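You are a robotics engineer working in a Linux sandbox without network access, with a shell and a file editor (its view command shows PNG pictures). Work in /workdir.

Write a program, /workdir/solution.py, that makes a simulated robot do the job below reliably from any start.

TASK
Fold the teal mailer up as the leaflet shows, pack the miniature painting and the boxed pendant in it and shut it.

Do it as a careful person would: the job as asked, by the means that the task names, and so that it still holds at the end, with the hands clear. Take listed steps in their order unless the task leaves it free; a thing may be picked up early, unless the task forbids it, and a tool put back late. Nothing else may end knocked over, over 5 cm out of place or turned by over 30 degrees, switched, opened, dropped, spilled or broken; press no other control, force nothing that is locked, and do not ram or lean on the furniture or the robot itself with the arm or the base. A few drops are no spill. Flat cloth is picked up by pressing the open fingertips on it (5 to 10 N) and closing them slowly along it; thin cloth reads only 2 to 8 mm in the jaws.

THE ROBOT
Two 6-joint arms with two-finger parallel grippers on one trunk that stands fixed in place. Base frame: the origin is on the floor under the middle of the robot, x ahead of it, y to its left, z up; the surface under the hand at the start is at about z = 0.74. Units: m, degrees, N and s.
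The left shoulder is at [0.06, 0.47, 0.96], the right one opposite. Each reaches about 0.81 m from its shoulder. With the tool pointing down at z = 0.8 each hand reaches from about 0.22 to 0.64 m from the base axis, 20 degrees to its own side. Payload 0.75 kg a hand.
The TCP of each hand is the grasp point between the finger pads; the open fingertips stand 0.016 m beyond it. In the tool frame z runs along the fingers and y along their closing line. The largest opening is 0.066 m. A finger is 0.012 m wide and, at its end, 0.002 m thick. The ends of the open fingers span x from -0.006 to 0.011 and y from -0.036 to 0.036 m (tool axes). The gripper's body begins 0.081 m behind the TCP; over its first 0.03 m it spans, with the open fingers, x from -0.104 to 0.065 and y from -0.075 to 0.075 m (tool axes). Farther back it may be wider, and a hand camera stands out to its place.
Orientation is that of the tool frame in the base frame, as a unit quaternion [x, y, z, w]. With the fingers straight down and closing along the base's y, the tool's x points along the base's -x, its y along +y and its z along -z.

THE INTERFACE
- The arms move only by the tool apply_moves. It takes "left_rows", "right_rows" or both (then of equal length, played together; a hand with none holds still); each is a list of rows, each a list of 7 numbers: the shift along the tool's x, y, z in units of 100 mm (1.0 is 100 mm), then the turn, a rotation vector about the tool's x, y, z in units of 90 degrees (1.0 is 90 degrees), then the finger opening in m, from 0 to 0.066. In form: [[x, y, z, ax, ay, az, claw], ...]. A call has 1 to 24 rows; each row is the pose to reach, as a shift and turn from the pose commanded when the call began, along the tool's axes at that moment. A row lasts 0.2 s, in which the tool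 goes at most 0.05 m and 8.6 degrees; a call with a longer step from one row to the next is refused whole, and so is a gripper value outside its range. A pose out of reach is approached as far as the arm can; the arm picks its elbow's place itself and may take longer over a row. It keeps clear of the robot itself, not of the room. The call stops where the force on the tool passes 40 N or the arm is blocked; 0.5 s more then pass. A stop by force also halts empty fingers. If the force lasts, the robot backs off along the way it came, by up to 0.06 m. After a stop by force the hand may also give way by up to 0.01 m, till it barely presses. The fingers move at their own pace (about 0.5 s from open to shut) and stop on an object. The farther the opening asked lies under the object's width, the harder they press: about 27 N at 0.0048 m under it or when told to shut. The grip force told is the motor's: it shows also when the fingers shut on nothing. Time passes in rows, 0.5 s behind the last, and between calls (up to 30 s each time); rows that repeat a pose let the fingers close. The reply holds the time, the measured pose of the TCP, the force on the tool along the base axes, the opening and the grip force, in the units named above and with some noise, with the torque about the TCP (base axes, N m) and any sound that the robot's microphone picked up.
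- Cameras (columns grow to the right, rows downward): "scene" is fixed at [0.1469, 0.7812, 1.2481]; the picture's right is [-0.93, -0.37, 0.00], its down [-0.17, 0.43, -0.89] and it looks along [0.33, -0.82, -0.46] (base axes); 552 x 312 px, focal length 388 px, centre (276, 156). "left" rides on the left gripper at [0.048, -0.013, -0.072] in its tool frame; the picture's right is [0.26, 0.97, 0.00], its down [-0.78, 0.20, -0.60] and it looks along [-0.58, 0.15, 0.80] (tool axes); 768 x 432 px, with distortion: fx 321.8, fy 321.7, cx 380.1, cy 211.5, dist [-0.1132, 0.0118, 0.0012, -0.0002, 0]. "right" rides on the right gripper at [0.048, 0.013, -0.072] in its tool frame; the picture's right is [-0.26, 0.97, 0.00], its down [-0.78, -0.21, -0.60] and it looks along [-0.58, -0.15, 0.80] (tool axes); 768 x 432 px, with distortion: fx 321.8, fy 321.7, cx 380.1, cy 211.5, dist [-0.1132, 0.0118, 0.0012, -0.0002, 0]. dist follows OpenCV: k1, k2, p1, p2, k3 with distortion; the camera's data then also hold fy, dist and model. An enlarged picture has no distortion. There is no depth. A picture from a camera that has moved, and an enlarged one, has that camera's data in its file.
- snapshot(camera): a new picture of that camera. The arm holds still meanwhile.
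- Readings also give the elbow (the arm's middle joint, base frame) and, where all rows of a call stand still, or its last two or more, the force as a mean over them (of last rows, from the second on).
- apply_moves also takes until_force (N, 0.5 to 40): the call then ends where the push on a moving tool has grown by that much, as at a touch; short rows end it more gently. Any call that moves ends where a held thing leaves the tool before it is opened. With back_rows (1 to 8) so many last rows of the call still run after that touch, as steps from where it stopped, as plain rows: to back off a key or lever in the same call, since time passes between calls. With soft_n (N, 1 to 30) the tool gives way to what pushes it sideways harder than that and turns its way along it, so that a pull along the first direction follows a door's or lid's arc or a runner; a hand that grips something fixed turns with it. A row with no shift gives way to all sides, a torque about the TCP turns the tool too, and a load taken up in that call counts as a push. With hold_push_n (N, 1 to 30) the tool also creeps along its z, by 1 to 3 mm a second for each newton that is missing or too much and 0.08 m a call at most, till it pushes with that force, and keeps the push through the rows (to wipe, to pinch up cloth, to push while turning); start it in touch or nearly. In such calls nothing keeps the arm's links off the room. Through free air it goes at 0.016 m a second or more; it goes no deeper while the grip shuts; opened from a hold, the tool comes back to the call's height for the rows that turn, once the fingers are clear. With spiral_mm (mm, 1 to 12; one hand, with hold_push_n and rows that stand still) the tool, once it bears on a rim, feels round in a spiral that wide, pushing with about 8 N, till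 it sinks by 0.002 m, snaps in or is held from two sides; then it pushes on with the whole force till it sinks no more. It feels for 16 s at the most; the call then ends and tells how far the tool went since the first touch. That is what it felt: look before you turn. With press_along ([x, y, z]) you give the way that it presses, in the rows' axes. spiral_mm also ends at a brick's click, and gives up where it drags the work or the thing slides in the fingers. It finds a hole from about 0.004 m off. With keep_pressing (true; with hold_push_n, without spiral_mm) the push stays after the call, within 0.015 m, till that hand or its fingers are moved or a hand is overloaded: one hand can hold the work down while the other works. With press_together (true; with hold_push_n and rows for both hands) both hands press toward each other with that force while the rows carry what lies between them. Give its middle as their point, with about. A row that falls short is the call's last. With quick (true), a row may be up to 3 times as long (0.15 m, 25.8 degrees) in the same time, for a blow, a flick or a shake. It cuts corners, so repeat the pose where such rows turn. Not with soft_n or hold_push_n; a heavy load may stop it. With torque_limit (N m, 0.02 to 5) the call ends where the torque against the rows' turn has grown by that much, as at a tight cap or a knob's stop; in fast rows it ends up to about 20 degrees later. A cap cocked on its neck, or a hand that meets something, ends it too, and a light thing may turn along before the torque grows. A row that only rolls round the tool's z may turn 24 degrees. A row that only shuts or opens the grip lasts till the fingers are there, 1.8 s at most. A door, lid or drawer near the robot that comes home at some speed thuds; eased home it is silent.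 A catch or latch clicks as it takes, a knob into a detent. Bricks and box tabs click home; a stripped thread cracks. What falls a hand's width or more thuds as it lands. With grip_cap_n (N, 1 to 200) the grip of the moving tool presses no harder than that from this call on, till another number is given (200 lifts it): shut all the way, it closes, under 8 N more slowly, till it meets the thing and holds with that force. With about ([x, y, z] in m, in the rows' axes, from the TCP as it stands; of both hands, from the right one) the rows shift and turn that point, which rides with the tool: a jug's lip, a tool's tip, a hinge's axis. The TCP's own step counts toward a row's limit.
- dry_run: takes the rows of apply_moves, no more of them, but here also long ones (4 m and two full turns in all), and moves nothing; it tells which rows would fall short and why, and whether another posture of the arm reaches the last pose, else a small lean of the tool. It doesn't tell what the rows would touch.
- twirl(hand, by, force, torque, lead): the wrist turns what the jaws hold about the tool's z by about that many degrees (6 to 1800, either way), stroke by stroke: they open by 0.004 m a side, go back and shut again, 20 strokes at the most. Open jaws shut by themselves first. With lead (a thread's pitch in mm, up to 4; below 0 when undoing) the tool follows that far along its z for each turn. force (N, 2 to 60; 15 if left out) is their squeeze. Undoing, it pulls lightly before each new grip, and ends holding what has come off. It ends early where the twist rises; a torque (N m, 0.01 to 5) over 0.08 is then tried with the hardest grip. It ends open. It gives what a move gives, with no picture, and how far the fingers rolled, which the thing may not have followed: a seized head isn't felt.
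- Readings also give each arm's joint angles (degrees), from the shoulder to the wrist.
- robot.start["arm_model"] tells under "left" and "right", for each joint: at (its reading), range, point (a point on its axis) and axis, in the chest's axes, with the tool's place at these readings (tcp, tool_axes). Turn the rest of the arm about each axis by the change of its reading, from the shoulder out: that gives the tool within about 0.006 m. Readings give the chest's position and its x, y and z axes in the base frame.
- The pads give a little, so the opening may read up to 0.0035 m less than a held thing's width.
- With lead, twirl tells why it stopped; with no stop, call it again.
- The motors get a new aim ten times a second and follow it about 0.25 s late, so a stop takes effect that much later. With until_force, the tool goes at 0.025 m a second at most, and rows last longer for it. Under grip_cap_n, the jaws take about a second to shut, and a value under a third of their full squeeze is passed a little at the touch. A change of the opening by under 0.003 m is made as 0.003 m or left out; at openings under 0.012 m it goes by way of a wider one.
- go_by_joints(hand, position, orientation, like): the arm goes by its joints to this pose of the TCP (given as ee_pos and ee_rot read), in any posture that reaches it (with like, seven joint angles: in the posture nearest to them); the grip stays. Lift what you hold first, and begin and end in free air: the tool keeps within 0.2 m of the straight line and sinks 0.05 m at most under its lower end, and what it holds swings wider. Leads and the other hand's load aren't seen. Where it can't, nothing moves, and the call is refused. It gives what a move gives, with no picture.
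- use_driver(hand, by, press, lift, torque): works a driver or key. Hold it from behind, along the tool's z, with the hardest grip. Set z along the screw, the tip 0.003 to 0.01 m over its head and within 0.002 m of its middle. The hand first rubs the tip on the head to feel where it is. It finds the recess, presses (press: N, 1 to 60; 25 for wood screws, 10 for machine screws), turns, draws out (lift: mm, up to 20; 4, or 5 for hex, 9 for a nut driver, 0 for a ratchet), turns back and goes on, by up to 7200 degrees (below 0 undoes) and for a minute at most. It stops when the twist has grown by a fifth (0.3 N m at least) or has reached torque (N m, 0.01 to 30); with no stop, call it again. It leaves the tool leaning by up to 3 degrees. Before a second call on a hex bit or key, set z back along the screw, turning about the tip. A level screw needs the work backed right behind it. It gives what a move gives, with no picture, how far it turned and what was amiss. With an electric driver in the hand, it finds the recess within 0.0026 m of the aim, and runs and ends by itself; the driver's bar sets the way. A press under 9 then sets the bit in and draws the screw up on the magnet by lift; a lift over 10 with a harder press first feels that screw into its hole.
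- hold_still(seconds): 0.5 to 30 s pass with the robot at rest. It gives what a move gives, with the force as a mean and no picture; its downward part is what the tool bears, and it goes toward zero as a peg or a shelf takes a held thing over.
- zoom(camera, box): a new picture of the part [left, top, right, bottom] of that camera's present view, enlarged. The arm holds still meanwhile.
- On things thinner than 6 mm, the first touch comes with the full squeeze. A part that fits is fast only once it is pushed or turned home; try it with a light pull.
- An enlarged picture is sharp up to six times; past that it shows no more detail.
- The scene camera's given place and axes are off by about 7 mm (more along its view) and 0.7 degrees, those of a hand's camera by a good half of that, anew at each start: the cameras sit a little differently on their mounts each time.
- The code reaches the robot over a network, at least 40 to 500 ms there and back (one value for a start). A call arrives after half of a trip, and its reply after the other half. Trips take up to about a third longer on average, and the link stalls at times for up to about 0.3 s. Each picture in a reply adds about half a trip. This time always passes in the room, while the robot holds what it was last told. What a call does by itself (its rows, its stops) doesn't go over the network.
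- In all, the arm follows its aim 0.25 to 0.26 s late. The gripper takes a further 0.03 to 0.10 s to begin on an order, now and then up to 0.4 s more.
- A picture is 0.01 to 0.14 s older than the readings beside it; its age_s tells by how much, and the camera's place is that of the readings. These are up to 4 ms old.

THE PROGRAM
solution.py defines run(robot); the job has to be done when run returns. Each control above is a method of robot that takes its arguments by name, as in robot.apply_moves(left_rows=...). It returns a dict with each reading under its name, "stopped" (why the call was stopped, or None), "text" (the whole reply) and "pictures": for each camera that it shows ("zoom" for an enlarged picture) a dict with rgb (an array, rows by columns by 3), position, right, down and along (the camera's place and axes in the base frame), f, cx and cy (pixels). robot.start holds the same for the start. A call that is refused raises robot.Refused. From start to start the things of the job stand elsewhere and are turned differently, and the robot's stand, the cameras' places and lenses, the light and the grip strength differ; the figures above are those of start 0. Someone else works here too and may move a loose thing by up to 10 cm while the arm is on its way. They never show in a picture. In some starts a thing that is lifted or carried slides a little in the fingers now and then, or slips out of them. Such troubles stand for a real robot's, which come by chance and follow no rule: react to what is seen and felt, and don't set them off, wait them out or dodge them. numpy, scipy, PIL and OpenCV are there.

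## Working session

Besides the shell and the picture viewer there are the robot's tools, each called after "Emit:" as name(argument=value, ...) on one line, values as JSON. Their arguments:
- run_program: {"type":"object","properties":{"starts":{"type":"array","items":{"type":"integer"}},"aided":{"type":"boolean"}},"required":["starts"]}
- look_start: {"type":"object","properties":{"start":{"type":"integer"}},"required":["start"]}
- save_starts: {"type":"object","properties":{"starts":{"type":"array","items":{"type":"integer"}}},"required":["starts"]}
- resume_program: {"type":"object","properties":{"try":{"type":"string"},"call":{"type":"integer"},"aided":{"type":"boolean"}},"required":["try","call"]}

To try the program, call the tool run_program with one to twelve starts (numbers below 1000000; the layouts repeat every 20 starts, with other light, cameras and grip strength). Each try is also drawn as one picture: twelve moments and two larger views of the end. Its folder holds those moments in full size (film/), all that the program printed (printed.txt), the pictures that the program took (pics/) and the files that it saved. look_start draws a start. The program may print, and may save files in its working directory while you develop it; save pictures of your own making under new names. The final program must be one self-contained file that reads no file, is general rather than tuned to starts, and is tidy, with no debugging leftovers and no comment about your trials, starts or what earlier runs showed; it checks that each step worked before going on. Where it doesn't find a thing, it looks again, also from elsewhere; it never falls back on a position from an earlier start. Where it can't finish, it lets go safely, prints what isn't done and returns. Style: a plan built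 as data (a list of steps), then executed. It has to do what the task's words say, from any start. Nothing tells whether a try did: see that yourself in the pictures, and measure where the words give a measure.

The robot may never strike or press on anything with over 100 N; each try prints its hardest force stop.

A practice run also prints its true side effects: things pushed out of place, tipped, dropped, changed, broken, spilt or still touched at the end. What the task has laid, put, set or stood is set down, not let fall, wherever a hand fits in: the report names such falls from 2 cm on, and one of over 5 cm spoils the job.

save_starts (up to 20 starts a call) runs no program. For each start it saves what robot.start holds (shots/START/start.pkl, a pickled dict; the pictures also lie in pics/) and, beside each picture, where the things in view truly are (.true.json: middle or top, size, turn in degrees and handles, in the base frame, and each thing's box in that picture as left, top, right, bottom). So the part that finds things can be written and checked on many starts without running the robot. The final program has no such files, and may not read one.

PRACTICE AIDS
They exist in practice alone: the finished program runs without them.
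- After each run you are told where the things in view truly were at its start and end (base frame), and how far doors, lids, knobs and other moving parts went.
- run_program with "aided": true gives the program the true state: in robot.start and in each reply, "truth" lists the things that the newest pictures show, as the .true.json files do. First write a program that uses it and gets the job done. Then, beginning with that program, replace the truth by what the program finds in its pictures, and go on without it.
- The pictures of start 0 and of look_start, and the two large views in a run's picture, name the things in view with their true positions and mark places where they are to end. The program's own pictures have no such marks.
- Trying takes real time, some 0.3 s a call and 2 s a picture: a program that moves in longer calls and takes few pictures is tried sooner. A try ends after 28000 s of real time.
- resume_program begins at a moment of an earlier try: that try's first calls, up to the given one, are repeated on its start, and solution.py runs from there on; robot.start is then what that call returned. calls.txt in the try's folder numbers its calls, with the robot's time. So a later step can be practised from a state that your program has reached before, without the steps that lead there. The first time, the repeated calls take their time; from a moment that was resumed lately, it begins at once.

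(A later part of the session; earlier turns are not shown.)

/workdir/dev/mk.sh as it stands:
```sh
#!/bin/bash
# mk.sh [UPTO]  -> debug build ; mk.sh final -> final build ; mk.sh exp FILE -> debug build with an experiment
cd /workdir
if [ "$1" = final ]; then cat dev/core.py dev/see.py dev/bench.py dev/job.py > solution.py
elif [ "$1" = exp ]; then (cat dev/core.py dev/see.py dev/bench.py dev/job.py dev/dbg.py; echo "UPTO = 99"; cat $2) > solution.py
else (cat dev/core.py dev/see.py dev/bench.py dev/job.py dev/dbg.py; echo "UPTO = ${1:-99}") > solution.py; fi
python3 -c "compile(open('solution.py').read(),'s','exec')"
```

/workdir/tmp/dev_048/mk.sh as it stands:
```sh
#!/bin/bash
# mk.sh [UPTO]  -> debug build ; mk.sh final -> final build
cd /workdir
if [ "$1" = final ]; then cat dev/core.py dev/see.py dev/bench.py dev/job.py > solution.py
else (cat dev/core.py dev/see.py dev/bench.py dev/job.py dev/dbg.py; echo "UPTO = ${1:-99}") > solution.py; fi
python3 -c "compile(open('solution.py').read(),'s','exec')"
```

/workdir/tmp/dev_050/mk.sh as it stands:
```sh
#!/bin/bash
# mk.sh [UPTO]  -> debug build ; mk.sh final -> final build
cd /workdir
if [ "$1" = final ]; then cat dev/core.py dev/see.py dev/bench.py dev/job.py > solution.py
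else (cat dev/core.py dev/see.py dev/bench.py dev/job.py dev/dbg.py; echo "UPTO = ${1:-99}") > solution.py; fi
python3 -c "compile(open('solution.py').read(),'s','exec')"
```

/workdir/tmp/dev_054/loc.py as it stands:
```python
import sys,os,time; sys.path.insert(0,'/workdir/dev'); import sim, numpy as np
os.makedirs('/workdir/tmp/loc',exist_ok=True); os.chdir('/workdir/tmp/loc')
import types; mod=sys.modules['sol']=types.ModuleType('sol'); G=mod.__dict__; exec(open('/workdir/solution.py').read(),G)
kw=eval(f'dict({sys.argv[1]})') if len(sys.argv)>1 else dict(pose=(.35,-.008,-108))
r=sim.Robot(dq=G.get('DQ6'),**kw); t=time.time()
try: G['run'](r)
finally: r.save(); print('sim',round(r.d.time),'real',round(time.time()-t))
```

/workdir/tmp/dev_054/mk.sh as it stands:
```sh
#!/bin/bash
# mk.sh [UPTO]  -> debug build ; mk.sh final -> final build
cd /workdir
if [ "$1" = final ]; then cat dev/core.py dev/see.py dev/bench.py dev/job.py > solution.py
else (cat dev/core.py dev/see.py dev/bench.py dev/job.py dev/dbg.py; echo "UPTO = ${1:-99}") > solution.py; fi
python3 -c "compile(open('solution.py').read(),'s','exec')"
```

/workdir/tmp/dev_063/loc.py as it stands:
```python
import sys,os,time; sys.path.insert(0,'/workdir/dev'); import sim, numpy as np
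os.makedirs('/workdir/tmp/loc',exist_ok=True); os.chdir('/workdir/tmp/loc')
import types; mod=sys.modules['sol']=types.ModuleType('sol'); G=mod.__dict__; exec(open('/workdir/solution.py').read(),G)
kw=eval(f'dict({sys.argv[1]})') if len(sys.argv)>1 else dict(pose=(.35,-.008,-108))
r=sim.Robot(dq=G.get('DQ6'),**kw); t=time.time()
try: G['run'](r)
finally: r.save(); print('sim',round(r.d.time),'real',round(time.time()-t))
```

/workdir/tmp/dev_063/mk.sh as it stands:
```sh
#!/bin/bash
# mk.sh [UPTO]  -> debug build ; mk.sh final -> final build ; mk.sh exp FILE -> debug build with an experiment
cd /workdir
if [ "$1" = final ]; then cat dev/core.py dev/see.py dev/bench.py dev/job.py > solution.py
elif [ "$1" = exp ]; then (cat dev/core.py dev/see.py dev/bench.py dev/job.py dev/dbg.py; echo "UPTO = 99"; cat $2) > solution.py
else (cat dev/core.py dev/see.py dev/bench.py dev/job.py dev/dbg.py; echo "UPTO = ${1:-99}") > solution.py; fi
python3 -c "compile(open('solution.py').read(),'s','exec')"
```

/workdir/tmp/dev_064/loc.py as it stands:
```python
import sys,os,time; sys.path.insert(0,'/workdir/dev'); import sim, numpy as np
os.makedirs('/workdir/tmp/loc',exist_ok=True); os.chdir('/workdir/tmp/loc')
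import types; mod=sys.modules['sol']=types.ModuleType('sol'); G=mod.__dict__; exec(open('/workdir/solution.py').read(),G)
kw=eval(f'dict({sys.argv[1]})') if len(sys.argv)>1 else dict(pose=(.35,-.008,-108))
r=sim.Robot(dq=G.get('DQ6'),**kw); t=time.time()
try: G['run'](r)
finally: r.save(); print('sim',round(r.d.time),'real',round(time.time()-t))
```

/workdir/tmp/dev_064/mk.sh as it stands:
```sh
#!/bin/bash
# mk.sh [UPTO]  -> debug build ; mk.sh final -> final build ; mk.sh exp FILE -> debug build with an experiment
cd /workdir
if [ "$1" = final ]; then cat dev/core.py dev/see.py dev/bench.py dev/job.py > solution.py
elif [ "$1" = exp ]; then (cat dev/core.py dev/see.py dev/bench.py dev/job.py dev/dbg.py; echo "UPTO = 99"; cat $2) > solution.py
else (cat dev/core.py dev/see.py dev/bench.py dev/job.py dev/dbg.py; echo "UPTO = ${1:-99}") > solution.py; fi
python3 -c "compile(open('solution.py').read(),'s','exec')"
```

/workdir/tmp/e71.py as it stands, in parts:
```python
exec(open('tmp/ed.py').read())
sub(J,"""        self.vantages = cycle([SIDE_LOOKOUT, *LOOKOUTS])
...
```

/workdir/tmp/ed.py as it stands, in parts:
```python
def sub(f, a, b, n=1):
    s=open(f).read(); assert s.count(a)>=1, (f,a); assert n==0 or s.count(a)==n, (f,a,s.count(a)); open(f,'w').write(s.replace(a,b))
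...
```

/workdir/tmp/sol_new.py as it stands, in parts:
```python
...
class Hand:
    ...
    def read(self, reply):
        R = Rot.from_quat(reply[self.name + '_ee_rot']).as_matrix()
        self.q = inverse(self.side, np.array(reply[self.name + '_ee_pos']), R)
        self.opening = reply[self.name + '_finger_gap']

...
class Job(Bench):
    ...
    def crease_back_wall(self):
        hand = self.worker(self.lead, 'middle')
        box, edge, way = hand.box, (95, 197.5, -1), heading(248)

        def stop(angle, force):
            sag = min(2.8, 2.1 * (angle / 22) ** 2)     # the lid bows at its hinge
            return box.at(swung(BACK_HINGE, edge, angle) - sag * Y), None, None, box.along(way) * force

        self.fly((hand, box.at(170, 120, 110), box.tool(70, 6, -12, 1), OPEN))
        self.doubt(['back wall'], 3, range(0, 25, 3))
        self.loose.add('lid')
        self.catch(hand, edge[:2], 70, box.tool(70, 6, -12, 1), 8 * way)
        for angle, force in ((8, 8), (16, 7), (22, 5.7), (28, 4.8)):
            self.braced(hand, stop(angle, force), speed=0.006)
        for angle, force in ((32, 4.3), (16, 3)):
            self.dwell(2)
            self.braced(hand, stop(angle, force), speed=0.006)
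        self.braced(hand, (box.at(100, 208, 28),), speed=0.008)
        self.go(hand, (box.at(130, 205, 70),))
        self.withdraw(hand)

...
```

```bash
cd /workdir && python3 - <<'E'
exec(open('tmp/ed.py').read())
sub(J,"((8, 8), (16, 7), (22, 5.7), (28, 4.8))","((8, 8), (16, 7.5), (22, 6.6), (28, 6))")
sub(J,"((32, 4.3), (16, 3))","((32, 5.5), (16, 3.5))")
E
dev/mk.sh; FROM=7 TO=10 timeout 500 python3 dev/loc.py "pose=(.36,0,-90),items=((.44,.26,-90),(.44,-.26,-90)),angles={'front wall':85}" 2>&1 | cut -c1-170 | tail -8;  sed -n '/ACT crease the back/,$p' tmp/loc/log.txt | sed -n 10,17p | cut -c1-150; FROM=16 TO=29 timeout 500 python3 dev/loc.py "pose=(.36,0,-90),items=((.44,.26,-90),(.44,-.26,-90)),angles={'front wall':78,'back wall':78,'left front ear':92,'right front ear':92,'left back ear':92,'right back ear':92}" 2>&1 | cut -c1-170 | tail -30
```

```text
8 crease the back wall True x1 [360 -0 -90] bw=2 fw=85
     touch ['l:base', 'r:table', 'r:right lid wing'] near [] 
9 lift the back wall True x1 [360 -0 -90] bw=31 fw=85
     touch ['l:base', 'r:table', 'r:right lid wing'] near [] 
10 fold the back wall up True x1 [336 -2 -102] bw=70 fw=85
     touch ['l:base', 'l:left outer wall', 'r:right lid wing', 'r:lid'] near ['right cam|tuck flap 13', 'left rail|left lid wing 13', 'left cam|left lid wing 14', 'left r
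step 10, 149 s, real 13 s; 
sim 149 real 13
  12    26   mv  r [ 97. 204.  -1.] e[-0.5 -1.2  2.4] g66 f[ 0.  0. -3.] [360 -0 -90] 
  13    28   mv  r [ 95. 198.   1.] e[-1.4 -0.   0.9] g67 f[-3. -7. -4.] [360 -0 -90] 
  14    29   mv  r [ 95. 196.  19.] e[-1.5 -0.1  4.2] g67 f[-3. -7.  0.] [360 -0 -90] bw=6 l=5 rlw=2
  15    30   mv  r [ 95. 191.  39.] e[-1.6 -0.1  4.5] g67 f[-3. -7.  0.] [360 -0 -90] bw=11 l=9 rlw=4
  16    31   mv  r [ 95. 186.  54.] e[-1.6 -0.   4.6] g67 f[-2. -6.  0.] [360 -0 -90] bw=15 l=12
  17    32   mv  r [ 95. 179.  68.] e[-24.2 -21.7   2.7] g66 f[-2. -6.  0.] [360 -0 -90] bw=2
  19    35   mv  r [ 95. 174.  77.] e[-21.4 -19.2   3. ] g66 f[-2. -5.  0.] [360 -0 -90] 
  21    39   mv  r [ 95. 191.  39.] e[-11.5 -10.8  -1. ] g66 f[-1. -3.  0.] [360 -0 -90] 
1 {'flat': array([355.,   0., -90.]), 'home': array([360.,   0., -90.])}
1 find the things True x1 [360 0 -90] bw=77 fw=78 lbe=92 lfe=92 rbe=92 rfe=92
     touch [] near [] 
17 move the miniature painting out of the way True x0 [360 0 -90] bw=77 fw=78 lbe=92 lfe=92 rbe=92 rfe=92
     touch [] near [] 
18 move the boxed pendant out of the way True x0 [360 0 -90] bw=77 fw=78 lbe=92 lfe=92 rbe=92 rfe=92
     touch [] near [] 
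19 crease the left side True x1 [360 0 -90] bw=77 fw=78 lbe=92 lfe=92 liw=9 rbe=92 rfe=92
     touch ['r:base', 'l:table', 'l:left inner wall'] near [] 
20 roll the left side in True x1 [361 14 -89] bw=80 fw=82 lbe=89 lfe=89 liw=85 low=88 lwt=78 rbe=92 rfe=92
     touch ['r:base', 'l:front wall', 'l:left lid wing', 'l:left inner wall', 'l:left outer wall', 'l:base', 'l:left wall top'] near ['right cam|lid 3', 'right cam|right 
21 crease the right side True x1 [361 14 -89] bw=80 fw=82 lbe=89 lfe=89 liw=84 low=88 lwt=78 rbe=92 rfe=92 riw=9
     touch ['l:base', 'r:table', 'r:right inner wall'] near ['left cam|left wall top 16', 'left cam|left inner wall 18', 'left cam|left lid wing 18', 'left cam|lid 18', '
22 roll the right side in True x1 [364 7 -90] bw=82 fw=83 lbe=89 lfe=89 liw=85 low=88 lwt=80 rbe=89 rfe=89 riw=84 row=88 rwt=82
     touch ['l:base', 'r:right inner wall', 'r:right outer wall', 'r:right wall top', 'r:base'] near ['right cam|front wall 6', 'left rail|right rail 7', 'right cam|right
23 draw the mailer to the middle True x1 [361 -2 -90] bw=82 fw=82 lbe=89 lfe=89 liw=85 low=88 lwt=80 rbe=89 rfe=89 riw=84 row=88 rwt=81
     touch ['l:front wall'] near [] 
24 fold the right lid wing False x5 [345 -11 -102] bw=81 fw=83 lbe=89 lfe=89 liw=84 low=88 lwt=80 rbe=89 rfe=89 riw=83 row=88 rwt=81
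     touch ['l:base', 'r:right lid wing', 'r:lid'] near ['left cam|lid -0', 'right rail|right lid wing -0', 'right d405|right lid wing 16'] 
step 24, 466 s, real 44 s; fold the right lid wing x5 False
sim 466 real 44
```

```bash
cd /workdir && dev/mk.sh && mkdir -p tmp/dev_068 && cp dev/{core,see,bench,job,dbg}.py tmp/dev_068/
```

```text
(no output)
```

Emit:
run_program(starts=[116,24,46,49,43,48,51,52,54,55,58,59], aided=true)

```text
start 116: the program ran to its end; ended at 1187 s after 678 calls; force stops 0; side effects: none; picture: runs/068_start116/film.png
truly, at the start (base frame, m): teal mailer middle [0.339, -0.044, 0.741], turned -128.0 degrees; miniature painting middle [0.355, 0.323, 0.748], turned -122.0 degrees; teal mailer inside top [0.342, -0.046, 0.743], turned -128.0 degrees; boxed pendant middle [0.34, -0.306, 0.749], turned -120.0 degrees; teal mailer right lid wing middle [0.405, -0.22, 0.741], turned to 0.0 degrees (shut 90.0, open 0.0); teal mailer tuck flap middle [0.525, -0.189, 0.741], turned to -0.0 degrees (shut 90.0, open 0.0); teal mailer left front ear middle [0.343, 0.09, 0.741], turned to -0.0 degrees (shut 90.0, open 0.0); teal mailer lid middle [0.466, -0.143, 0.741], turned to -0.0 degrees (shut 90.0, open 0.0); teal mailer right back ear middle [0.336, -0.178, 0.741], turned to 0.0 degrees (shut 90.0, open 0.0); teal mailer left outer wall middle [0.412, 0.049, 0.741], turned to -0.0 degrees (shut 90.0, open 0.0); teal mailer left wall top middle [0.432, 0.075, 0.741], turned to -0.0 degrees (shut 90.0, open 0.0); teal mailer left inner wall middle [0.452, 0.1, 0.741], turned to -0.0 degrees (shut 90.0, open 0.0); teal mailer back wall middle [0.403, -0.094, 0.741], turned to -0.0 degrees (shut 90.0, open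 0.0); teal mailer front wall middle [0.276, 0.006, 0.741], turned to 0.0 degrees (shut 90.0, open 0.0); teal mailer right outer wall middle [0.267, -0.137, 0.741], turned to -0.0 degrees (shut 90.0, open 0.0); teal mailer left lid wing middle [0.527, -0.065, 0.741], turned to 0.0 degrees (shut 90.0, open 0.0)
truly, at the end (base frame, m): teal mailer middle [0.363, 0.001, 0.741], turned -92.0 degrees; teal mailer left wall top middle [0.366, 0.086, 0.801], turned to 90.1 degrees (shut 90.0, open 0.0); teal mailer right wall top middle [0.36, -0.084, 0.801], turned to 90.4 degrees (shut 90.0, open 0.0); teal mailer left outer wall middle [0.367, 0.089, 0.771], turned to 89.5 degrees (shut 90.0, open 0.0); teal mailer left inner wall middle [0.366, 0.082, 0.772], turned to 89.2 degrees (shut 90.0, open 0.0); teal mailer left lid wing middle [0.367, 0.076, 0.777], turned to 94.3 degrees (shut 90.0, open 0.0); teal mailer right outer wall middle [0.359, -0.088, 0.771], turned to 89.5 degrees (shut 90.0, open 0.0); teal mailer right inner wall middle [0.36, -0.081, 0.772], turned to 88.9 degrees (shut 90.0, open 0.0); teal mailer right lid wing middle [0.361, -0.075, 0.777], turned to 94.0 degrees (shut 90.0, open 0.0); teal mailer lid middle [0.363, 0.001, 0.798], turned to 91.5 degrees (shut 90.0, open 0.0); teal mailer front wall middle [0.311, 0.003, 0.771], turned to 89.3 degrees (shut 90.0, open 0.0); teal mailer tuck flap middle [0.314, 0.003, 0.77], turned to 88.1 degrees (shut 90.0, open 0.0); teal mailer back wall middle [0.414, -0.001, 0.771], turned to 91.2 degrees (shut 90.0, open 0.0); mailer leaflet middle [0.74, 0.051, 0.873], turned -89.0 degrees
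truly, parts that move: teal mailer right lid wing turns from 90 (shut) to 0 (open) degrees: 0 at the start, 0 to 172 on the way, 94 at the end; teal mailer tuck flap turns from 90 (shut) to 0 (open) degrees: -0 at the start, -0 to 120.7 on the way, 88.1 at the end; teal mailer left front ear turns from 90 (shut) to 0 (open) degrees: -0 at the start, -16.8 to 156.5 on the way, 89.4 at the end; teal mailer lid turns from 90 (shut) to 0 (open) degrees: -0 at the start, -2 to 91.5 on the way, 91.5 at the end; teal mailer right back ear turns from 90 (shut) to 0 (open) degrees: 0 at the start, -8.8 to 153.1 on the way, 89.5 at the end; teal mailer left outer wall turns from 90 (shut) to 0 (open) degrees: -0 at the start, -0.1 to 91.9 on the way, 89.5 at the end; teal mailer left wall top turns from 90 (shut) to 0 (open) degrees: -0 at the start, -0 to 91.4 on the way, 90.1 at the end; teal mailer left inner wall turns from 90 (shut) to 0 (open) degrees: -0 at the start, -0 to 110 on the way, 89.2 at the end
step 29, 1187 s, real 1570 s;

start 24: the program ran to its end; ended at 1173 s after 676 calls; force stops 0; side effects: none; picture: runs/068_start24/film.png
truly, at the start (base frame, m): teal mailer middle [0.333, 0.064, 0.741], turned -120.0 degrees; miniature painting middle [0.298, 0.366, 0.748], turned -100.0 degrees; teal mailer inside top [0.337, 0.062, 0.743], turned -120.0 degrees; boxed pendant middle [0.301, -0.199, 0.749], turned -90.0 degrees; teal mailer right back ear middle [0.347, -0.069, 0.741], turned to 0.0 degrees (shut 90.0, open 0.0); teal mailer right outer wall middle [0.273, -0.037, 0.741], turned to -0.0 degrees (shut 90.0, open 0.0); teal mailer right wall top middle [0.257, -0.066, 0.741], turned to -0.0 degrees (shut 90.0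, open 0.0); teal mailer right lid wing middle [0.422, -0.102, 0.741], turned to 0.0 degrees (shut 90.0, open 0.0); teal mailer right inner wall middle [0.241, -0.093, 0.741], turned to -0.0 degrees (shut 90.0, open 0.0); teal mailer back wall middle [0.403, 0.023, 0.741], turned to -0.0 degrees (shut 90.0, open 0.0); teal mailer lid middle [0.472, -0.017, 0.741], turned to -0.0 degrees (shut 90.0, open 0.0); teal mailer right front ear middle [0.21, 0.012, 0.741], turned to -0.0 degrees (shut 90.0, open 0.0); teal mailer left inner wall middle [0.425, 0.222, 0.741], turned to -0.0 degrees (shut 90.0, open 0.0); teal mailer front wall middle [0.263, 0.105, 0.741], turned to 0.0 degrees (shut 90.0, open 0.0); teal mailer left wall top middle [0.409, 0.195, 0.741], turned to -0.0 degrees (shut 90.0, open 0.0); teal mailer tuck flap middle [0.537, -0.055, 0.741], turned to -0.0 degrees (shut 90.0, open 0.0)
truly, at the end (base frame, m): teal mailer middle [0.351, 0.002, 0.741], turned -93.0 degrees; teal mailer left wall top middle [0.354, 0.087, 0.801], turned to 89.6 degrees (shut 90.0, open 0.0); teal mailer right wall top middle [0.347, -0.083, 0.8], turned to 91.2 degrees (shut 90.0, open 0.0); teal mailer left outer wall middle [0.355, 0.09, 0.771], turned to 89.5 degrees (shut 90.0, open 0.0); teal mailer right outer wall middle [0.347, -0.087, 0.771], turned to 89.5 degrees (shut 90.0, open 0.0); teal mailer left inner wall middle [0.354, 0.083, 0.772], turned to 89.7 degrees (shut 90.0, open 0.0); teal mailer left lid wing middle [0.355, 0.077, 0.777], turned to 94.1 degrees (shut 90.0, open 0.0); teal mailer right inner wall middle [0.347, -0.08, 0.772], turned to 88.1 degrees (shut 90.0, open 0.0); teal mailer right lid wing middle [0.349, -0.074, 0.777], turned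 to 94.3 degrees (shut 90.0, open 0.0); teal mailer lid middle [0.351, 0.002, 0.798], turned to 91.4 degrees (shut 90.0, open 0.0); teal mailer front wall middle [0.299, 0.004, 0.771], turned to 89.2 degrees (shut 90.0, open 0.0); teal mailer tuck flap middle [0.302, 0.004, 0.77], turned to 88.1 degrees (shut 90.0, open 0.0); teal mailer back wall middle [0.402, -0.001, 0.771], turned to 91.2 degrees (shut 90.0, open 0.0); folded pair of blue shorts middle [0.595, -0.266, 0.609], turned -89.0 degrees; mailer leaflet middle [0.722, 0.105, 0.873], turned -79.0 degrees; folded pair of blue shorts middle [0.598, -0.263, 0.593], turned -91.0 degrees
truly, parts that move: teal mailer right back ear turns from 90 (shut) to 0 (open) degrees: 0 at the start, -9.3 to 160.5 on the way, 89.5 at the end; teal mailer right outer wall turns from 90 (shut) to 0 (open) degrees: -0 at the start, -0.1 to 90.5 on the way, 89.5 at the end; teal mailer right wall top turns from 90 (shut) to 0 (open) degrees: -0 at the start, -0 to 98.3 on the way, 91.2 at the end; teal mailer right lid wing turns from 90 (shut) to 0 (open) degrees: 0 at the start, 0 to 172 on the way, 94.3 at the end; teal mailer right inner wall turns from 90 (shut) to 0 (open) degrees: -0 at the start, -0.1 to 109.4 on the way, 88.1 at the end; teal mailer back wall turns from 90 (shut) to 0 (open) degrees: -0 at the start, -0 to 91.6 on the way, 91.2 at the end; teal mailer lid turns from 90 (shut) to 0 (open) degrees: -0 at the start, -2 to 91.4 on the way, 91.4 at the end; teal mailer right front ear turns from 90 (shut) to 0 (open) degrees: -0 at the start, -14.7 to 156.9 on the way, 89.4 at the end
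step 29, 1173 s, real 1545 s;

start 46: the program ran to its end; ended at 1393 s after 675 calls; force stops 0; side effects: none; picture: runs/068_start46/film.png
truly, at the start (base frame, m): teal mailer middle [0.35, -0.008, 0.741], turned -108.0 degrees; miniature painting middle [0.365, 0.304, 0.748], turned -84.0 degrees; teal mailer inside top [0.354, -0.009, 0.743], turned -108.0 degrees; boxed pendant middle [0.338, -0.267, 0.749], turned -91.0 degrees; teal mailer right outer wall middle [0.314, -0.12, 0.741], turned to -0.0 degrees (shut 90.0, open 0.0); teal mailer right wall top middle [0.303, -0.152, 0.741], turned to -0.0 degrees (shut 90.0, open 0.0); teal mailer right inner wall middle [0.293, -0.182, 0.741], turned to -0.0 degrees (shut 90.0, open 0.0); teal mailer right back ear middle [0.392, -0.135, 0.741], turned to 0.0 degrees (shut 90.0, open 0.0); teal mailer right front ear middle [0.241, -0.085, 0.741], turned to -0.0 degrees (shut 90.0, open 0.0); teal mailer back wall middle [0.428, -0.034, 0.741], turned to -0.0 degrees (shut 90.0, open 0.0); teal mailer left front ear middle [0.308, 0.119, 0.741], turned to -0.0 degrees (shut 90.0, open 0.0); teal mailer right lid wing middle [0.472, -0.152, 0.741], turned to 0.0 degrees (shut 90.0, open 0.0); teal mailer left wall top middle [0.398, 0.135, 0.741], turned to -0.0 degrees (shut 90.0, open 0.0); teal mailer front wall middle [0.274, 0.017, 0.741], turned to 0.0 degrees (shut 90.0, open 0.0); teal mailer left outer wall middle [0.387, 0.104, 0.741], turned to -0.0 degrees (shut 90.0, open 0.0); teal mailer left inner wall middle [0.408, 0.165, 0.741], turned to -0.0 degrees (shut 90.0, open 0.0)
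truly, at the end (base frame, m): teal mailer middle [0.359, 0.008, 0.741], turned -92.0 degrees; teal mailer left wall top middle [0.362, 0.093, 0.801], turned to 88.7 degrees (shut 90.0, open 0.0); teal mailer right wall top middle [0.355, -0.077, 0.801], turned to 90.1 degrees (shut 90.0, open 0.0); teal mailer left outer wall middle [0.362, 0.097, 0.771], turned to 89.5 degrees (shut 90.0, open 0.0); teal mailer left inner wall middle [0.362, 0.09, 0.772], turned to 90.6 degrees (shut 90.0, open 0.0); teal mailer left lid wing middle [0.363, 0.083, 0.777], turned to 95.3 degrees (shut 90.0, open 0.0); teal mailer right outer wall middle [0.355, -0.08, 0.771], turned to 89.5 degrees (shut 90.0, open 0.0); teal mailer right inner wall middle [0.355, -0.073, 0.772], turned to 89.2 degrees (shut 90.0, open 0.0); teal mailer right lid wing middle [0.357, -0.067, 0.777], turned to 94.8 degrees (shut 90.0, open 0.0); teal mailer lid middle [0.359, 0.008, 0.798], turned to 91.5 degrees (shut 90.0, open 0.0); teal mailer front wall middle [0.307, 0.01, 0.771], turned to 89.3 degrees (shut 90.0, open 0.0); teal mailer tuck flap middle [0.31, 0.01, 0.77], turned to 88.1 degrees (shut 90.0, open 0.0); teal mailer back wall middle [0.409, 0.006, 0.771], turned to 91.2 degrees (shut 90.0, open 0.0)
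truly, parts that move: teal mailer right outer wall turns from 90 (shut) to 0 (open) degrees: -0 at the start, -0.1 to 90.5 on the way, 89.5 at the end; teal mailer right wall top turns from 90 (shut) to 0 (open) degrees: -0 at the start, -0 to 98.7 on the way, 90.1 at the end; teal mailer right inner wall turns from 90 (shut) to 0 (open) degrees: -0 at the start, -0.1 to 109.1 on the way, 89.2 at the end; teal mailer right back ear turns from 90 (shut) to 0 (open) degrees: 0 at the start, -9.6 to 157.2 on the way, 89.5 at the end; teal mailer right front ear turns from 90 (shut) to 0 (open) degrees: -0 at the start, -17.1 to 157.4 on the way, 89.4 at the end; teal mailer back wall turns from 90 (shut) to 0 (open) degrees: -0 at the start, -0 to 91.3 on the way, 91.2 at the end; teal mailer left front ear turns from 90 (shut) to 0 (open) degrees: -0 at the start, -17.1 to 156.1 on the way, 89.4 at the end; teal mailer right lid wing turns from 90 (shut) to 0 (open) degrees: 0 at the start, 0 to 172 on the way, 94.8 at the end
step 29, 1391 s, real 1750 s; draw the mailer to the middle x2 True

start 49: the program ran to its end; ended at 1233 s after 673 calls; force stops 0; side effects: none; picture: runs/068_start49/film.png
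truly, at the start (base frame, m): teal mailer middle [0.411, -0.153, 0.741], turned -110.0 degrees; miniature painting middle [0.462, 0.229, 0.748], turned -60.0 degrees; teal mailer inside top [0.415, -0.154, 0.743], turned -110.0 degrees; boxed pendant middle [0.402, -0.39, 0.749], turned -125.0 degrees; teal mailer left front ear middle [0.373, -0.025, 0.741], turned to -0.0 degrees (shut 90.0, open 0.0); teal mailer left wall top middle [0.462, -0.011, 0.741], turned to -0.0 degrees (shut 90.0, open 0.0); teal mailer left inner wall middle [0.473, 0.019, 0.741], turned to -0.0 degrees (shut 90.0, open 0.0); teal mailer left outer wall middle [0.451, -0.042, 0.741], turned to -0.0 degrees (shut 90.0, open 0.0); teal mailer front wall middle [0.335, -0.125, 0.741], turned to 0.0 degrees (shut 90.0, open 0.0); teal mailer right inner wall middle [0.349, -0.325, 0.741], turned to -0.0 degrees (shut 90.0, open 0.0); teal mailer right wall top middle [0.36, -0.295, 0.741], turned to -0.0 degrees (shut 90.0, open 0.0); teal mailer right back ear middle [0.449, -0.281, 0.741], turned to 0.0 degrees (shut 90.0, open 0.0); teal mailer right outer wall middle [0.371, -0.264, 0.741], turned to -0.0 degrees (shut 90.0, open 0.0); teal mailer left back ear middle [0.522, -0.079, 0.741], turned to 0.0 degrees (shut 90.0, open 0.0); teal mailer right lid wing middle [0.529, -0.3, 0.741], turned to 0.0 degrees (shut 90.0, open 0.0); teal mailer right front ear middle [0.3, -0.227, 0.741], turned to -0.0 degrees (shut 90.0, open 0.0)
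truly, at the end (base frame, m): teal mailer middle [0.353, 0.006, 0.741], turned -90.0 degrees; teal mailer right wall top middle [0.352, -0.08, 0.801], turned to 90.4 degrees (shut 90.0, open 0.0); teal mailer left wall top middle [0.353, 0.091, 0.801], turned to 89.8 degrees (shut 90.0, open 0.0); teal mailer right outer wall middle [0.352, -0.083, 0.771], turned to 89.5 degrees (shut 90.0, open 0.0); teal mailer left outer wall middle [0.353, 0.094, 0.771], turned to 89.5 degrees (shut 90.0, open 0.0); teal mailer right inner wall middle [0.352, -0.076, 0.772], turned to 88.9 degrees (shut 90.0, open 0.0); teal mailer right lid wing middle [0.353, -0.07, 0.777], turned to 94.3 degrees (shut 90.0, open 0.0); teal mailer left inner wall middle [0.353, 0.087, 0.772], turned to 89.5 degrees (shut 90.0, open 0.0); teal mailer left lid wing middle [0.354, 0.081, 0.777], turned to 94.8 degrees (shut 90.0, open 0.0); teal mailer lid middle [0.353, 0.006, 0.798], turned to 91.5 degrees (shut 90.0, open 0.0); teal mailer front wall middle [0.301, 0.006, 0.771], turned to 89.3 degrees (shut 90.0, open 0.0); teal mailer tuck flap middle [0.304, 0.006, 0.77], turned to 88.1 degrees (shut 90.0, open 0.0); teal mailer back wall middle [0.404, 0.005, 0.771], turned to 91.2 degrees (shut 90.0, open 0.0)
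truly, parts that move: teal mailer left front ear turns from 90 (shut) to 0 (open) degrees: -0 at the start, -19.5 to 157.5 on the way, 89.4 at the end; teal mailer left wall top turns from 90 (shut) to 0 (open) degrees: -0 at the start, -0 to 92.8 on the way, 89.8 at the end; teal mailer left inner wall turns from 90 (shut) to 0 (open) degrees: -0 at the start, -0 to 111.8 on the way, 89.5 at the end; teal mailer left outer wall turns from 90 (shut) to 0 (open) degrees: -0 at the start, -0.1 to 91.6 on the way, 89.5 at the end; teal mailer front wall turns from 90 (shut) to 0 (open) degrees: 0 at the start, 0 to 143.4 on the way, 89.3 at the end; teal mailer right inner wall turns from 90 (shut) to 0 (open) degrees: -0 at the start, -0.1 to 111.9 on the way, 88.9 at the end; teal mailer right wall top turns from 90 (shut) to 0 (open) degrees: -0 at the start, -0 to 98.5 on the way, 90.4 at the end; teal mailer right back ear turns from 90 (shut) to 0 (open) degrees: 0 at the start, -9.9 to 157.3 on the way, 89.5 at the end
step 29, 1232 s, real 1601 s;

start 43: the program ran to its end; ended at 1246 s after 668 calls; force stops 0; side effects: none; picture: runs/068_start43/film.png
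truly, at the start (base frame, m): teal mailer middle [0.352, 0.011, 0.741], turned -60.0 degrees; miniature painting middle [0.356, 0.311, 0.748], turned -101.0 degrees; teal mailer inside top [0.356, 0.013, 0.743], turned -60.0 degrees; boxed pendant middle [0.378, -0.273, 0.749], turned -114.0 degrees; teal mailer left lid wing middle [0.443, 0.176, 0.741], turned to 0.0 degrees (shut 90.0, open 0.0); teal mailer left back ear middle [0.369, 0.144, 0.741], turned to 0.0 degrees (shut 90.0, open 0.0); teal mailer left inner wall middle [0.262, 0.17, 0.741], turned to -0.0 degrees (shut 90.0, open 0.0); teal mailer left wall top middle [0.278, 0.143, 0.741], turned to -0.0 degrees (shut 90.0, open 0.0); teal mailer left outer wall middle [0.294, 0.114, 0.741], turned to -0.0 degrees (shut 90.0, open 0.0); teal mailer lid middle [0.492, 0.091, 0.741], turned to -0.0 degrees (shut 90.0, open 0.0); teal mailer back wall middle [0.423, 0.052, 0.741], turned to -0.0 degrees (shut 90.0, open 0.0); teal mailer right front ear middle [0.336, -0.121, 0.741], turned to -0.0 degrees (shut 90.0, open 0.0); teal mailer tuck flap middle [0.558, 0.128, 0.741], turned to -0.0 degrees (shut 90.0, open 0.0); teal mailer right outer wall middle [0.411, -0.091, 0.741], turned to -0.0 degrees (shut 90.0, open 0.0); teal mailer right wall top middle [0.427, -0.12, 0.741], turned to -0.0 degrees (shut 90.0, open 0.0); teal mailer front wall middle [0.282, -0.028, 0.741], turned to 0.0 degrees (shut 90.0, open 0.0)
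truly, at the end (base frame, m): teal mailer middle [0.358, 0.0, 0.741], turned -90.0 degrees; teal mailer right wall top middle [0.359, -0.085, 0.8], turned to 91.1 degrees (shut 90.0, open 0.0); teal mailer left wall top middle [0.357, 0.085, 0.801], turned to 90.3 degrees (shut 90.0, open 0.0); teal mailer right outer wall middle [0.359, -0.088, 0.771], turned to 89.5 degrees (shut 90.0, open 0.0); teal mailer left outer wall middle [0.357, 0.089, 0.771], turned to 89.5 degrees (shut 90.0, open 0.0); teal mailer right inner wall middle [0.358, -0.081, 0.772], turned to 88.2 degrees (shut 90.0, open 0.0); teal mailer right lid wing middle [0.36, -0.075, 0.777], turned to 94.4 degrees (shut 90.0, open 0.0); teal mailer left inner wall middle [0.357, 0.082, 0.772], turned to 89.0 degrees (shut 90.0, open 0.0); teal mailer left lid wing middle [0.359, 0.076, 0.777], turned to 94.5 degrees (shut 90.0, open 0.0); teal mailer lid middle [0.358, 0.0, 0.798], turned to 91.4 degrees (shut 90.0, open 0.0); teal mailer front wall middle [0.306, 0.0, 0.771], turned to 89.2 degrees (shut 90.0, open 0.0); teal mailer tuck flap middle [0.309, 0.0, 0.77], turned to 88.1 degrees (shut 90.0, open 0.0); teal mailer back wall middle [0.409, 0.001, 0.771], turned to 91.2 degrees (shut 90.0, open 0.0)
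truly, parts that move: teal mailer left lid wing turns from 90 (shut) to 0 (open) degrees: 0 at the start, 0 to 172 on the way, 94.5 at the end; teal mailer left back ear turns from 90 (shut) to 0 (open) degrees: 0 at the start, -1.6 to 159 on the way, 89.5 at the end; teal mailer left inner wall turns from 90 (shut) to 0 (open) degrees: -0 at the start, -0.1 to 109.6 on the way, 89 at the end; teal mailer left wall top turns from 90 (shut) to 0 (open) degrees: -0 at the start, -0 to 94.1 on the way, 90.3 at the end; teal mailer left outer wall turns from 90 (shut) to 0 (open) degrees: -0 at the start, -0.1 to 91.5 on the way, 89.5 at the end; teal mailer lid turns from 90 (shut) to 0 (open) degrees: -0 at the start, -1.9 to 91.4 on the way, 91.4 at the end; teal mailer back wall turns from 90 (shut) to 0 (open) degrees: -0 at the start, -0 to 91.3 on the way, 91.2 at the end; teal mailer right front ear turns from 90 (shut) to 0 (open) degrees: -0 at the start, -20.2 to 157.3 on the way, 89.4 at the end
step 29, 1245 s, real 1612 s;

start 48: the program ran to its end; ended at 1393 s after 678 calls; force stops 0; side effects: none; picture: runs/068_start48/film.png
truly, at the start (base frame, m): teal mailer middle [0.364, 0.039, 0.741], turned -42.0 degrees; miniature painting middle [0.34, 0.313, 0.748], turned -116.0 degrees; teal mailer inside top [0.367, 0.042, 0.743], turned -42.0 degrees; boxed pendant middle [0.35, -0.303, 0.749], turned -60.0 degrees; teal mailer left back ear middle [0.337, 0.17, 0.741], turned to 0.0 degrees (shut 90.0, open 0.0); teal mailer left outer wall middle [0.276, 0.118, 0.741], turned to -0.0 degrees (shut 90.0, open 0.0); teal mailer left wall top middle [0.251, 0.14, 0.741], turned to -0.0 degrees (shut 90.0, open 0.0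); teal mailer back wall middle [0.418, 0.1, 0.741], turned to -0.0 degrees (shut 90.0, open 0.0); teal mailer left inner wall middle [0.228, 0.161, 0.741], turned to -0.0 degrees (shut 90.0, open 0.0); teal mailer left lid wing middle [0.398, 0.225, 0.741], turned to 0.0 degrees (shut 90.0, open 0.0); teal mailer left front ear middle [0.231, 0.052, 0.741], turned to -0.0 degrees (shut 90.0, open 0.0); teal mailer lid middle [0.471, 0.159, 0.741], turned to -0.0 degrees (shut 90.0, open 0.0); teal mailer front wall middle [0.31, -0.021, 0.741], turned to 0.0 degrees (shut 90.0, open 0.0); teal mailer right front ear middle [0.391, -0.092, 0.741], turned to -0.0 degrees (shut 90.0, open 0.0); teal mailer right back ear middle [0.497, 0.027, 0.741], turned to 0.0 degrees (shut 90.0, open 0.0); teal mailer tuck flap middle [0.521, 0.215, 0.741], turned to -0.0 degrees (shut 90.0, open 0.0)
truly, at the end (base frame, m): teal mailer middle [0.36, -0.005, 0.741], turned -92.0 degrees; teal mailer right wall top middle [0.358, -0.09, 0.8], turned to 91.5 degrees (shut 90.0, open 0.0); teal mailer left wall top middle [0.362, 0.08, 0.801], turned to 89.8 degrees (shut 90.0, open 0.0); teal mailer right outer wall middle [0.357, -0.093, 0.771], turned to 89.5 degrees (shut 90.0, open 0.0); teal mailer right inner wall middle [0.358, -0.086, 0.772], turned to 87.8 degrees (shut 90.0, open 0.0); teal mailer right lid wing middle [0.359, -0.08, 0.777], turned to 95.2 degrees (shut 90.0, open 0.0); teal mailer left outer wall middle [0.362, 0.084, 0.771], turned to 89.5 degrees (shut 90.0, open 0.0); teal mailer left inner wall middle [0.362, 0.077, 0.772], turned to 89.5 degrees (shut 90.0, open 0.0); teal mailer left lid wing middle [0.363, 0.07, 0.777], turned to 95.0 degrees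 (shut 90.0, open 0.0); teal mailer lid middle [0.36, -0.005, 0.798], turned to 91.5 degrees (shut 90.0, open 0.0); teal mailer front wall middle [0.308, -0.003, 0.771], turned to 89.2 degrees (shut 90.0, open 0.0); teal mailer tuck flap middle [0.311, -0.003, 0.77], turned to 88.1 degrees (shut 90.0, open 0.0); teal mailer back wall middle [0.411, -0.006, 0.771], turned to 91.2 degrees (shut 90.0, open 0.0)
truly, parts that move: teal mailer left back ear turns from 90 (shut) to 0 (open) degrees: 0 at the start, -9 to 157.2 on the way, 89.5 at the end; teal mailer left outer wall turns from 90 (shut) to 0 (open) degrees: -0 at the start, -0.1 to 92.3 on the way, 89.5 at the end; teal mailer left wall top turns from 90 (shut) to 0 (open) degrees: -0 at the start, -0 to 91.2 on the way, 89.8 at the end; teal mailer back wall turns from 90 (shut) to 0 (open) degrees: -0 at the start, -0 to 91.3 on the way, 91.2 at the end; teal mailer left inner wall turns from 90 (shut) to 0 (open) degrees: -0 at the start, -0 to 109.7 on the way, 89.5 at the end; teal mailer left lid wing turns from 90 (shut) to 0 (open) degrees: 0 at the start, 0 to 172 on the way, 95 at the end; teal mailer left front ear turns from 90 (shut) to 0 (open) degrees: -0 at the start, -21.1 to 158.1 on the way, 89.4 at the end; teal mailer lid turns from 90 (shut) to 0 (open) degrees: -0 at the start, -13.9 to 91.5 on the way, 91.5 at the end
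step 29, 1392 s, real 1804 s; crease the front wall x2 True

start 51: the program ran to its end; ended at 1612 s after 718 calls; force stops 0; side effects: none; picture: runs/068_start51/film.png
truly, at the start (base frame, m): teal mailer middle [0.343, 0.042, 0.741], turned -62.0 degrees; miniature painting middle [0.379, 0.271, 0.748], turned -76.0 degrees; teal mailer inside top [0.347, 0.044, 0.743], turned -62.0 degrees; boxed pendant middle [0.387, -0.368, 0.749], turned -126.0 degrees; teal mailer right front ear middle [0.323, -0.09, 0.741], turned to -0.0 degrees (shut 90.0, open 0.0); teal mailer right wall top middle [0.414, -0.091, 0.741], turned to -0.0 degrees (shut 90.0, open 0.0); teal mailer right outer wall middle [0.398, -0.062, 0.741], turned to -0.0 degrees (shut 90.0, open 0.0); teal mailer right inner wall middle [0.429, -0.12, 0.741], turned to -0.0 degrees (shut 90.0, open 0.0); teal mailer front wall middle [0.272, 0.004, 0.741], turned to 0.0 degrees (shut 90.0, open 0.0); teal mailer right back ear middle [0.464, -0.016, 0.741], turned to 0.0 degrees (shut 90.0, open 0.0); teal mailer left outer wall middle [0.288, 0.146, 0.741], turned to -0.0 degrees (shut 90.0, open 0.0); teal mailer left wall top middle [0.273, 0.175, 0.741], turned to -0.0 degrees (shut 90.0, open 0.0); teal mailer left back ear middle [0.363, 0.174, 0.741], turned to 0.0 degrees (shut 90.0, open 0.0); teal mailer left inner wall middle [0.258, 0.204, 0.741], turned to -0.0 degrees (shut 90.0, open 0.0); teal mailer back wall middle [0.415, 0.08, 0.741], turned to -0.0 degrees (shut 90.0, open 0.0); teal mailer left front ear middle [0.223, 0.1, 0.741], turned to -0.0 degrees (shut 90.0, open 0.0)
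truly, at the end (base frame, m): teal mailer middle [0.356, 0.002, 0.741], turned -92.0 degrees; teal mailer left wall top middle [0.359, 0.087, 0.801], turned to 89.2 degrees (shut 90.0, open 0.0); teal mailer right wall top middle [0.354, -0.083, 0.8], turned to 91.2 degrees (shut 90.0, open 0.0); teal mailer left outer wall middle [0.359, 0.09, 0.771], turned to 89.5 degrees (shut 90.0, open 0.0); teal mailer right outer wall middle [0.354, -0.087, 0.771], turned to 89.5 degrees (shut 90.0, open 0.0); teal mailer left inner wall middle [0.359, 0.083, 0.772], turned to 90.1 degrees (shut 90.0, open 0.0); teal mailer left lid wing middle [0.36, 0.077, 0.777], turned to 95.6 degrees (shut 90.0, open 0.0); teal mailer right inner wall middle [0.354, -0.079, 0.772], turned to 88.1 degrees (shut 90.0, open 0.0); teal mailer right lid wing middle [0.355, -0.073, 0.777], turned to 95.4 degrees (shut 90.0, open 0.0); teal mailer lid middle [0.357, 0.002, 0.798], turned to 91.4 degrees (shut 90.0, open 0.0); teal mailer front wall middle [0.304, 0.003, 0.771], turned to 89.2 degrees (shut 90.0, open 0.0); teal mailer tuck flap middle [0.307, 0.003, 0.77], turned to 88.2 degrees (shut 90.0, open 0.0); teal mailer back wall middle [0.407, 0.0, 0.771], turned to 91.2 degrees (shut 90.0, open 0.0)
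truly, parts that move: teal mailer right front ear turns from 90 (shut) to 0 (open) degrees: -0 at the start, -16.1 to 156.6 on the way, 89.4 at the end; teal mailer right wall top turns from 90 (shut) to 0 (open) degrees: -0 at the start, -0 to 98.3 on the way, 91.2 at the end; teal mailer right outer wall turns from 90 (shut) to 0 (open) degrees: -0 at the start, -0.1 to 90.5 on the way, 89.5 at the end; teal mailer right inner wall turns from 90 (shut) to 0 (open) degrees: -0 at the start, -0.1 to 111.3 on the way, 88.1 at the end; teal mailer front wall turns from 90 (shut) to 0 (open) degrees: 0 at the start, 0 to 142.2 on the way, 89.2 at the end; teal mailer right back ear turns from 90 (shut) to 0 (open) degrees: 0 at the start, -10.2 to 155.5 on the way, 89.5 at the end; teal mailer left outer wall turns from 90 (shut) to 0 (open) degrees: -0 at the start, -0.1 to 91.8 on the way, 89.5 at the end; teal mailer left wall top turns from 90 (shut) to 0 (open) degrees: -0 at the start, -0 to 93.8 on the way, 89.2 at the end
step 29, 1610 s, real 2286 s; roll the right side in x2 True

start 52: the program ran to its end; ended at 1625 s after 733 calls; force stops 0; side effects: none; picture: runs/068_start52/film.png
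truly, at the start (base frame, m): teal mailer middle [0.339, -0.051, 0.741], turned -74.0 degrees; miniature painting middle [0.37, 0.269, 0.748], turned -58.0 degrees; teal mailer inside top [0.343, -0.05, 0.743], turned -74.0 degrees; boxed pendant middle [0.374, -0.337, 0.749], turned -118.0 degrees; teal mailer left wall top middle [0.298, 0.094, 0.741], turned to -0.0 degrees (shut 90.0, open 0.0); teal mailer left outer wall middle [0.307, 0.063, 0.741], turned to -0.0 degrees (shut 90.0, open 0.0); teal mailer left back ear middle [0.386, 0.074, 0.741], turned to 0.0 degrees (shut 90.0, open 0.0); teal mailer left inner wall middle [0.289, 0.125, 0.741], turned to -0.0 degrees (shut 90.0, open 0.0); teal mailer left front ear middle [0.233, 0.031, 0.741], turned to -0.0 degrees (shut 90.0, open 0.0); teal mailer left lid wing middle [0.466, 0.088, 0.741], turned to 0.0 degrees (shut 90.0, open 0.0); teal mailer back wall middle [0.417, -0.029, 0.741], turned to -0.0 degrees (shut 90.0, open 0.0); teal mailer lid middle [0.493, -0.007, 0.741], turned to -0.0 degrees (shut 90.0, open 0.0); teal mailer front wall middle [0.261, -0.073, 0.741], turned to 0.0 degrees (shut 90.0, open 0.0); teal mailer right inner wall middle [0.389, -0.227, 0.741], turned to -0.0 degrees (shut 90.0, open 0.0); teal mailer right wall top middle [0.38, -0.196, 0.741], turned to -0.0 degrees (shut 90.0, open 0.0); teal mailer right outer wall middle [0.371, -0.164, 0.741], turned to -0.0 degrees (shut 90.0, open 0.0)
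truly, at the end (base frame, m): teal mailer middle [0.361, 0.003, 0.741], turned -88.0 degrees; teal mailer left wall top middle [0.358, 0.089, 0.801], turned to 88.5 degrees (shut 90.0, open 0.0); teal mailer right wall top middle [0.365, -0.082, 0.8], turned to 91.1 degrees (shut 90.0, open 0.0); teal mailer left outer wall middle [0.357, 0.092, 0.771], turned to 89.5 degrees (shut 90.0, open 0.0); teal mailer left inner wall middle [0.358, 0.085, 0.772], turned to 90.8 degrees (shut 90.0, open 0.0); teal mailer right outer wall middle [0.365, -0.085, 0.771], turned to 89.5 degrees (shut 90.0, open 0.0); teal mailer left lid wing middle [0.359, 0.078, 0.777], turned to 95.5 degrees (shut 90.0, open 0.0); teal mailer right inner wall middle [0.364, -0.078, 0.772], turned to 88.2 degrees (shut 90.0, open 0.0); teal mailer right lid wing middle [0.365, -0.071, 0.777], turned to 95.7 degrees (shut 90.0, open 0.0); teal mailer lid middle [0.361, 0.003, 0.798], turned to 91.5 degrees (shut 90.0, open 0.0); teal mailer front wall middle [0.309, 0.001, 0.771], turned to 89.3 degrees (shut 90.0, open 0.0); teal mailer tuck flap middle [0.312, 0.001, 0.77], turned to 88.0 degrees (shut 90.0, open 0.0); teal mailer back wall middle [0.412, 0.006, 0.771], turned to 91.2 degrees (shut 90.0, open 0.0)
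truly, parts that move: teal mailer left wall top turns from 90 (shut) to 0 (open) degrees: -0 at the start, -0 to 91.5 on the way, 88.5 at the end; teal mailer left outer wall turns from 90 (shut) to 0 (open) degrees: -0 at the start, -0.1 to 92.1 on the way, 89.5 at the end; teal mailer left back ear turns from 90 (shut) to 0 (open) degrees: 0 at the start, -10.3 to 158.2 on the way, 89.5 at the end; teal mailer left inner wall turns from 90 (shut) to 0 (open) degrees: -0 at the start, -0.1 to 109.4 on the way, 90.8 at the end; teal mailer left front ear turns from 90 (shut) to 0 (open) degrees: -0 at the start, -15.8 to 157.1 on the way, 89.4 at the end; teal mailer left lid wing turns from 90 (shut) to 0 (open) degrees: 0 at the start, -1.4 to 172 on the way, 95.5 at the end; teal mailer back wall turns from 90 (shut) to 0 (open) degrees: -0 at the start, -0 to 91.3 on the way, 91.2 at the end; teal mailer lid turns from 90 (shut) to 0 (open) degrees: -0 at the start, -10.9 to 91.5 on the way, 91.5 at the end
step 29, 1623 s, real 2217 s; roll the right side in x2 True

start 54: the program ran to its end; ended at 1229 s after 694 calls; force stops 0; side effects: none; picture: runs/068_start54/film.png
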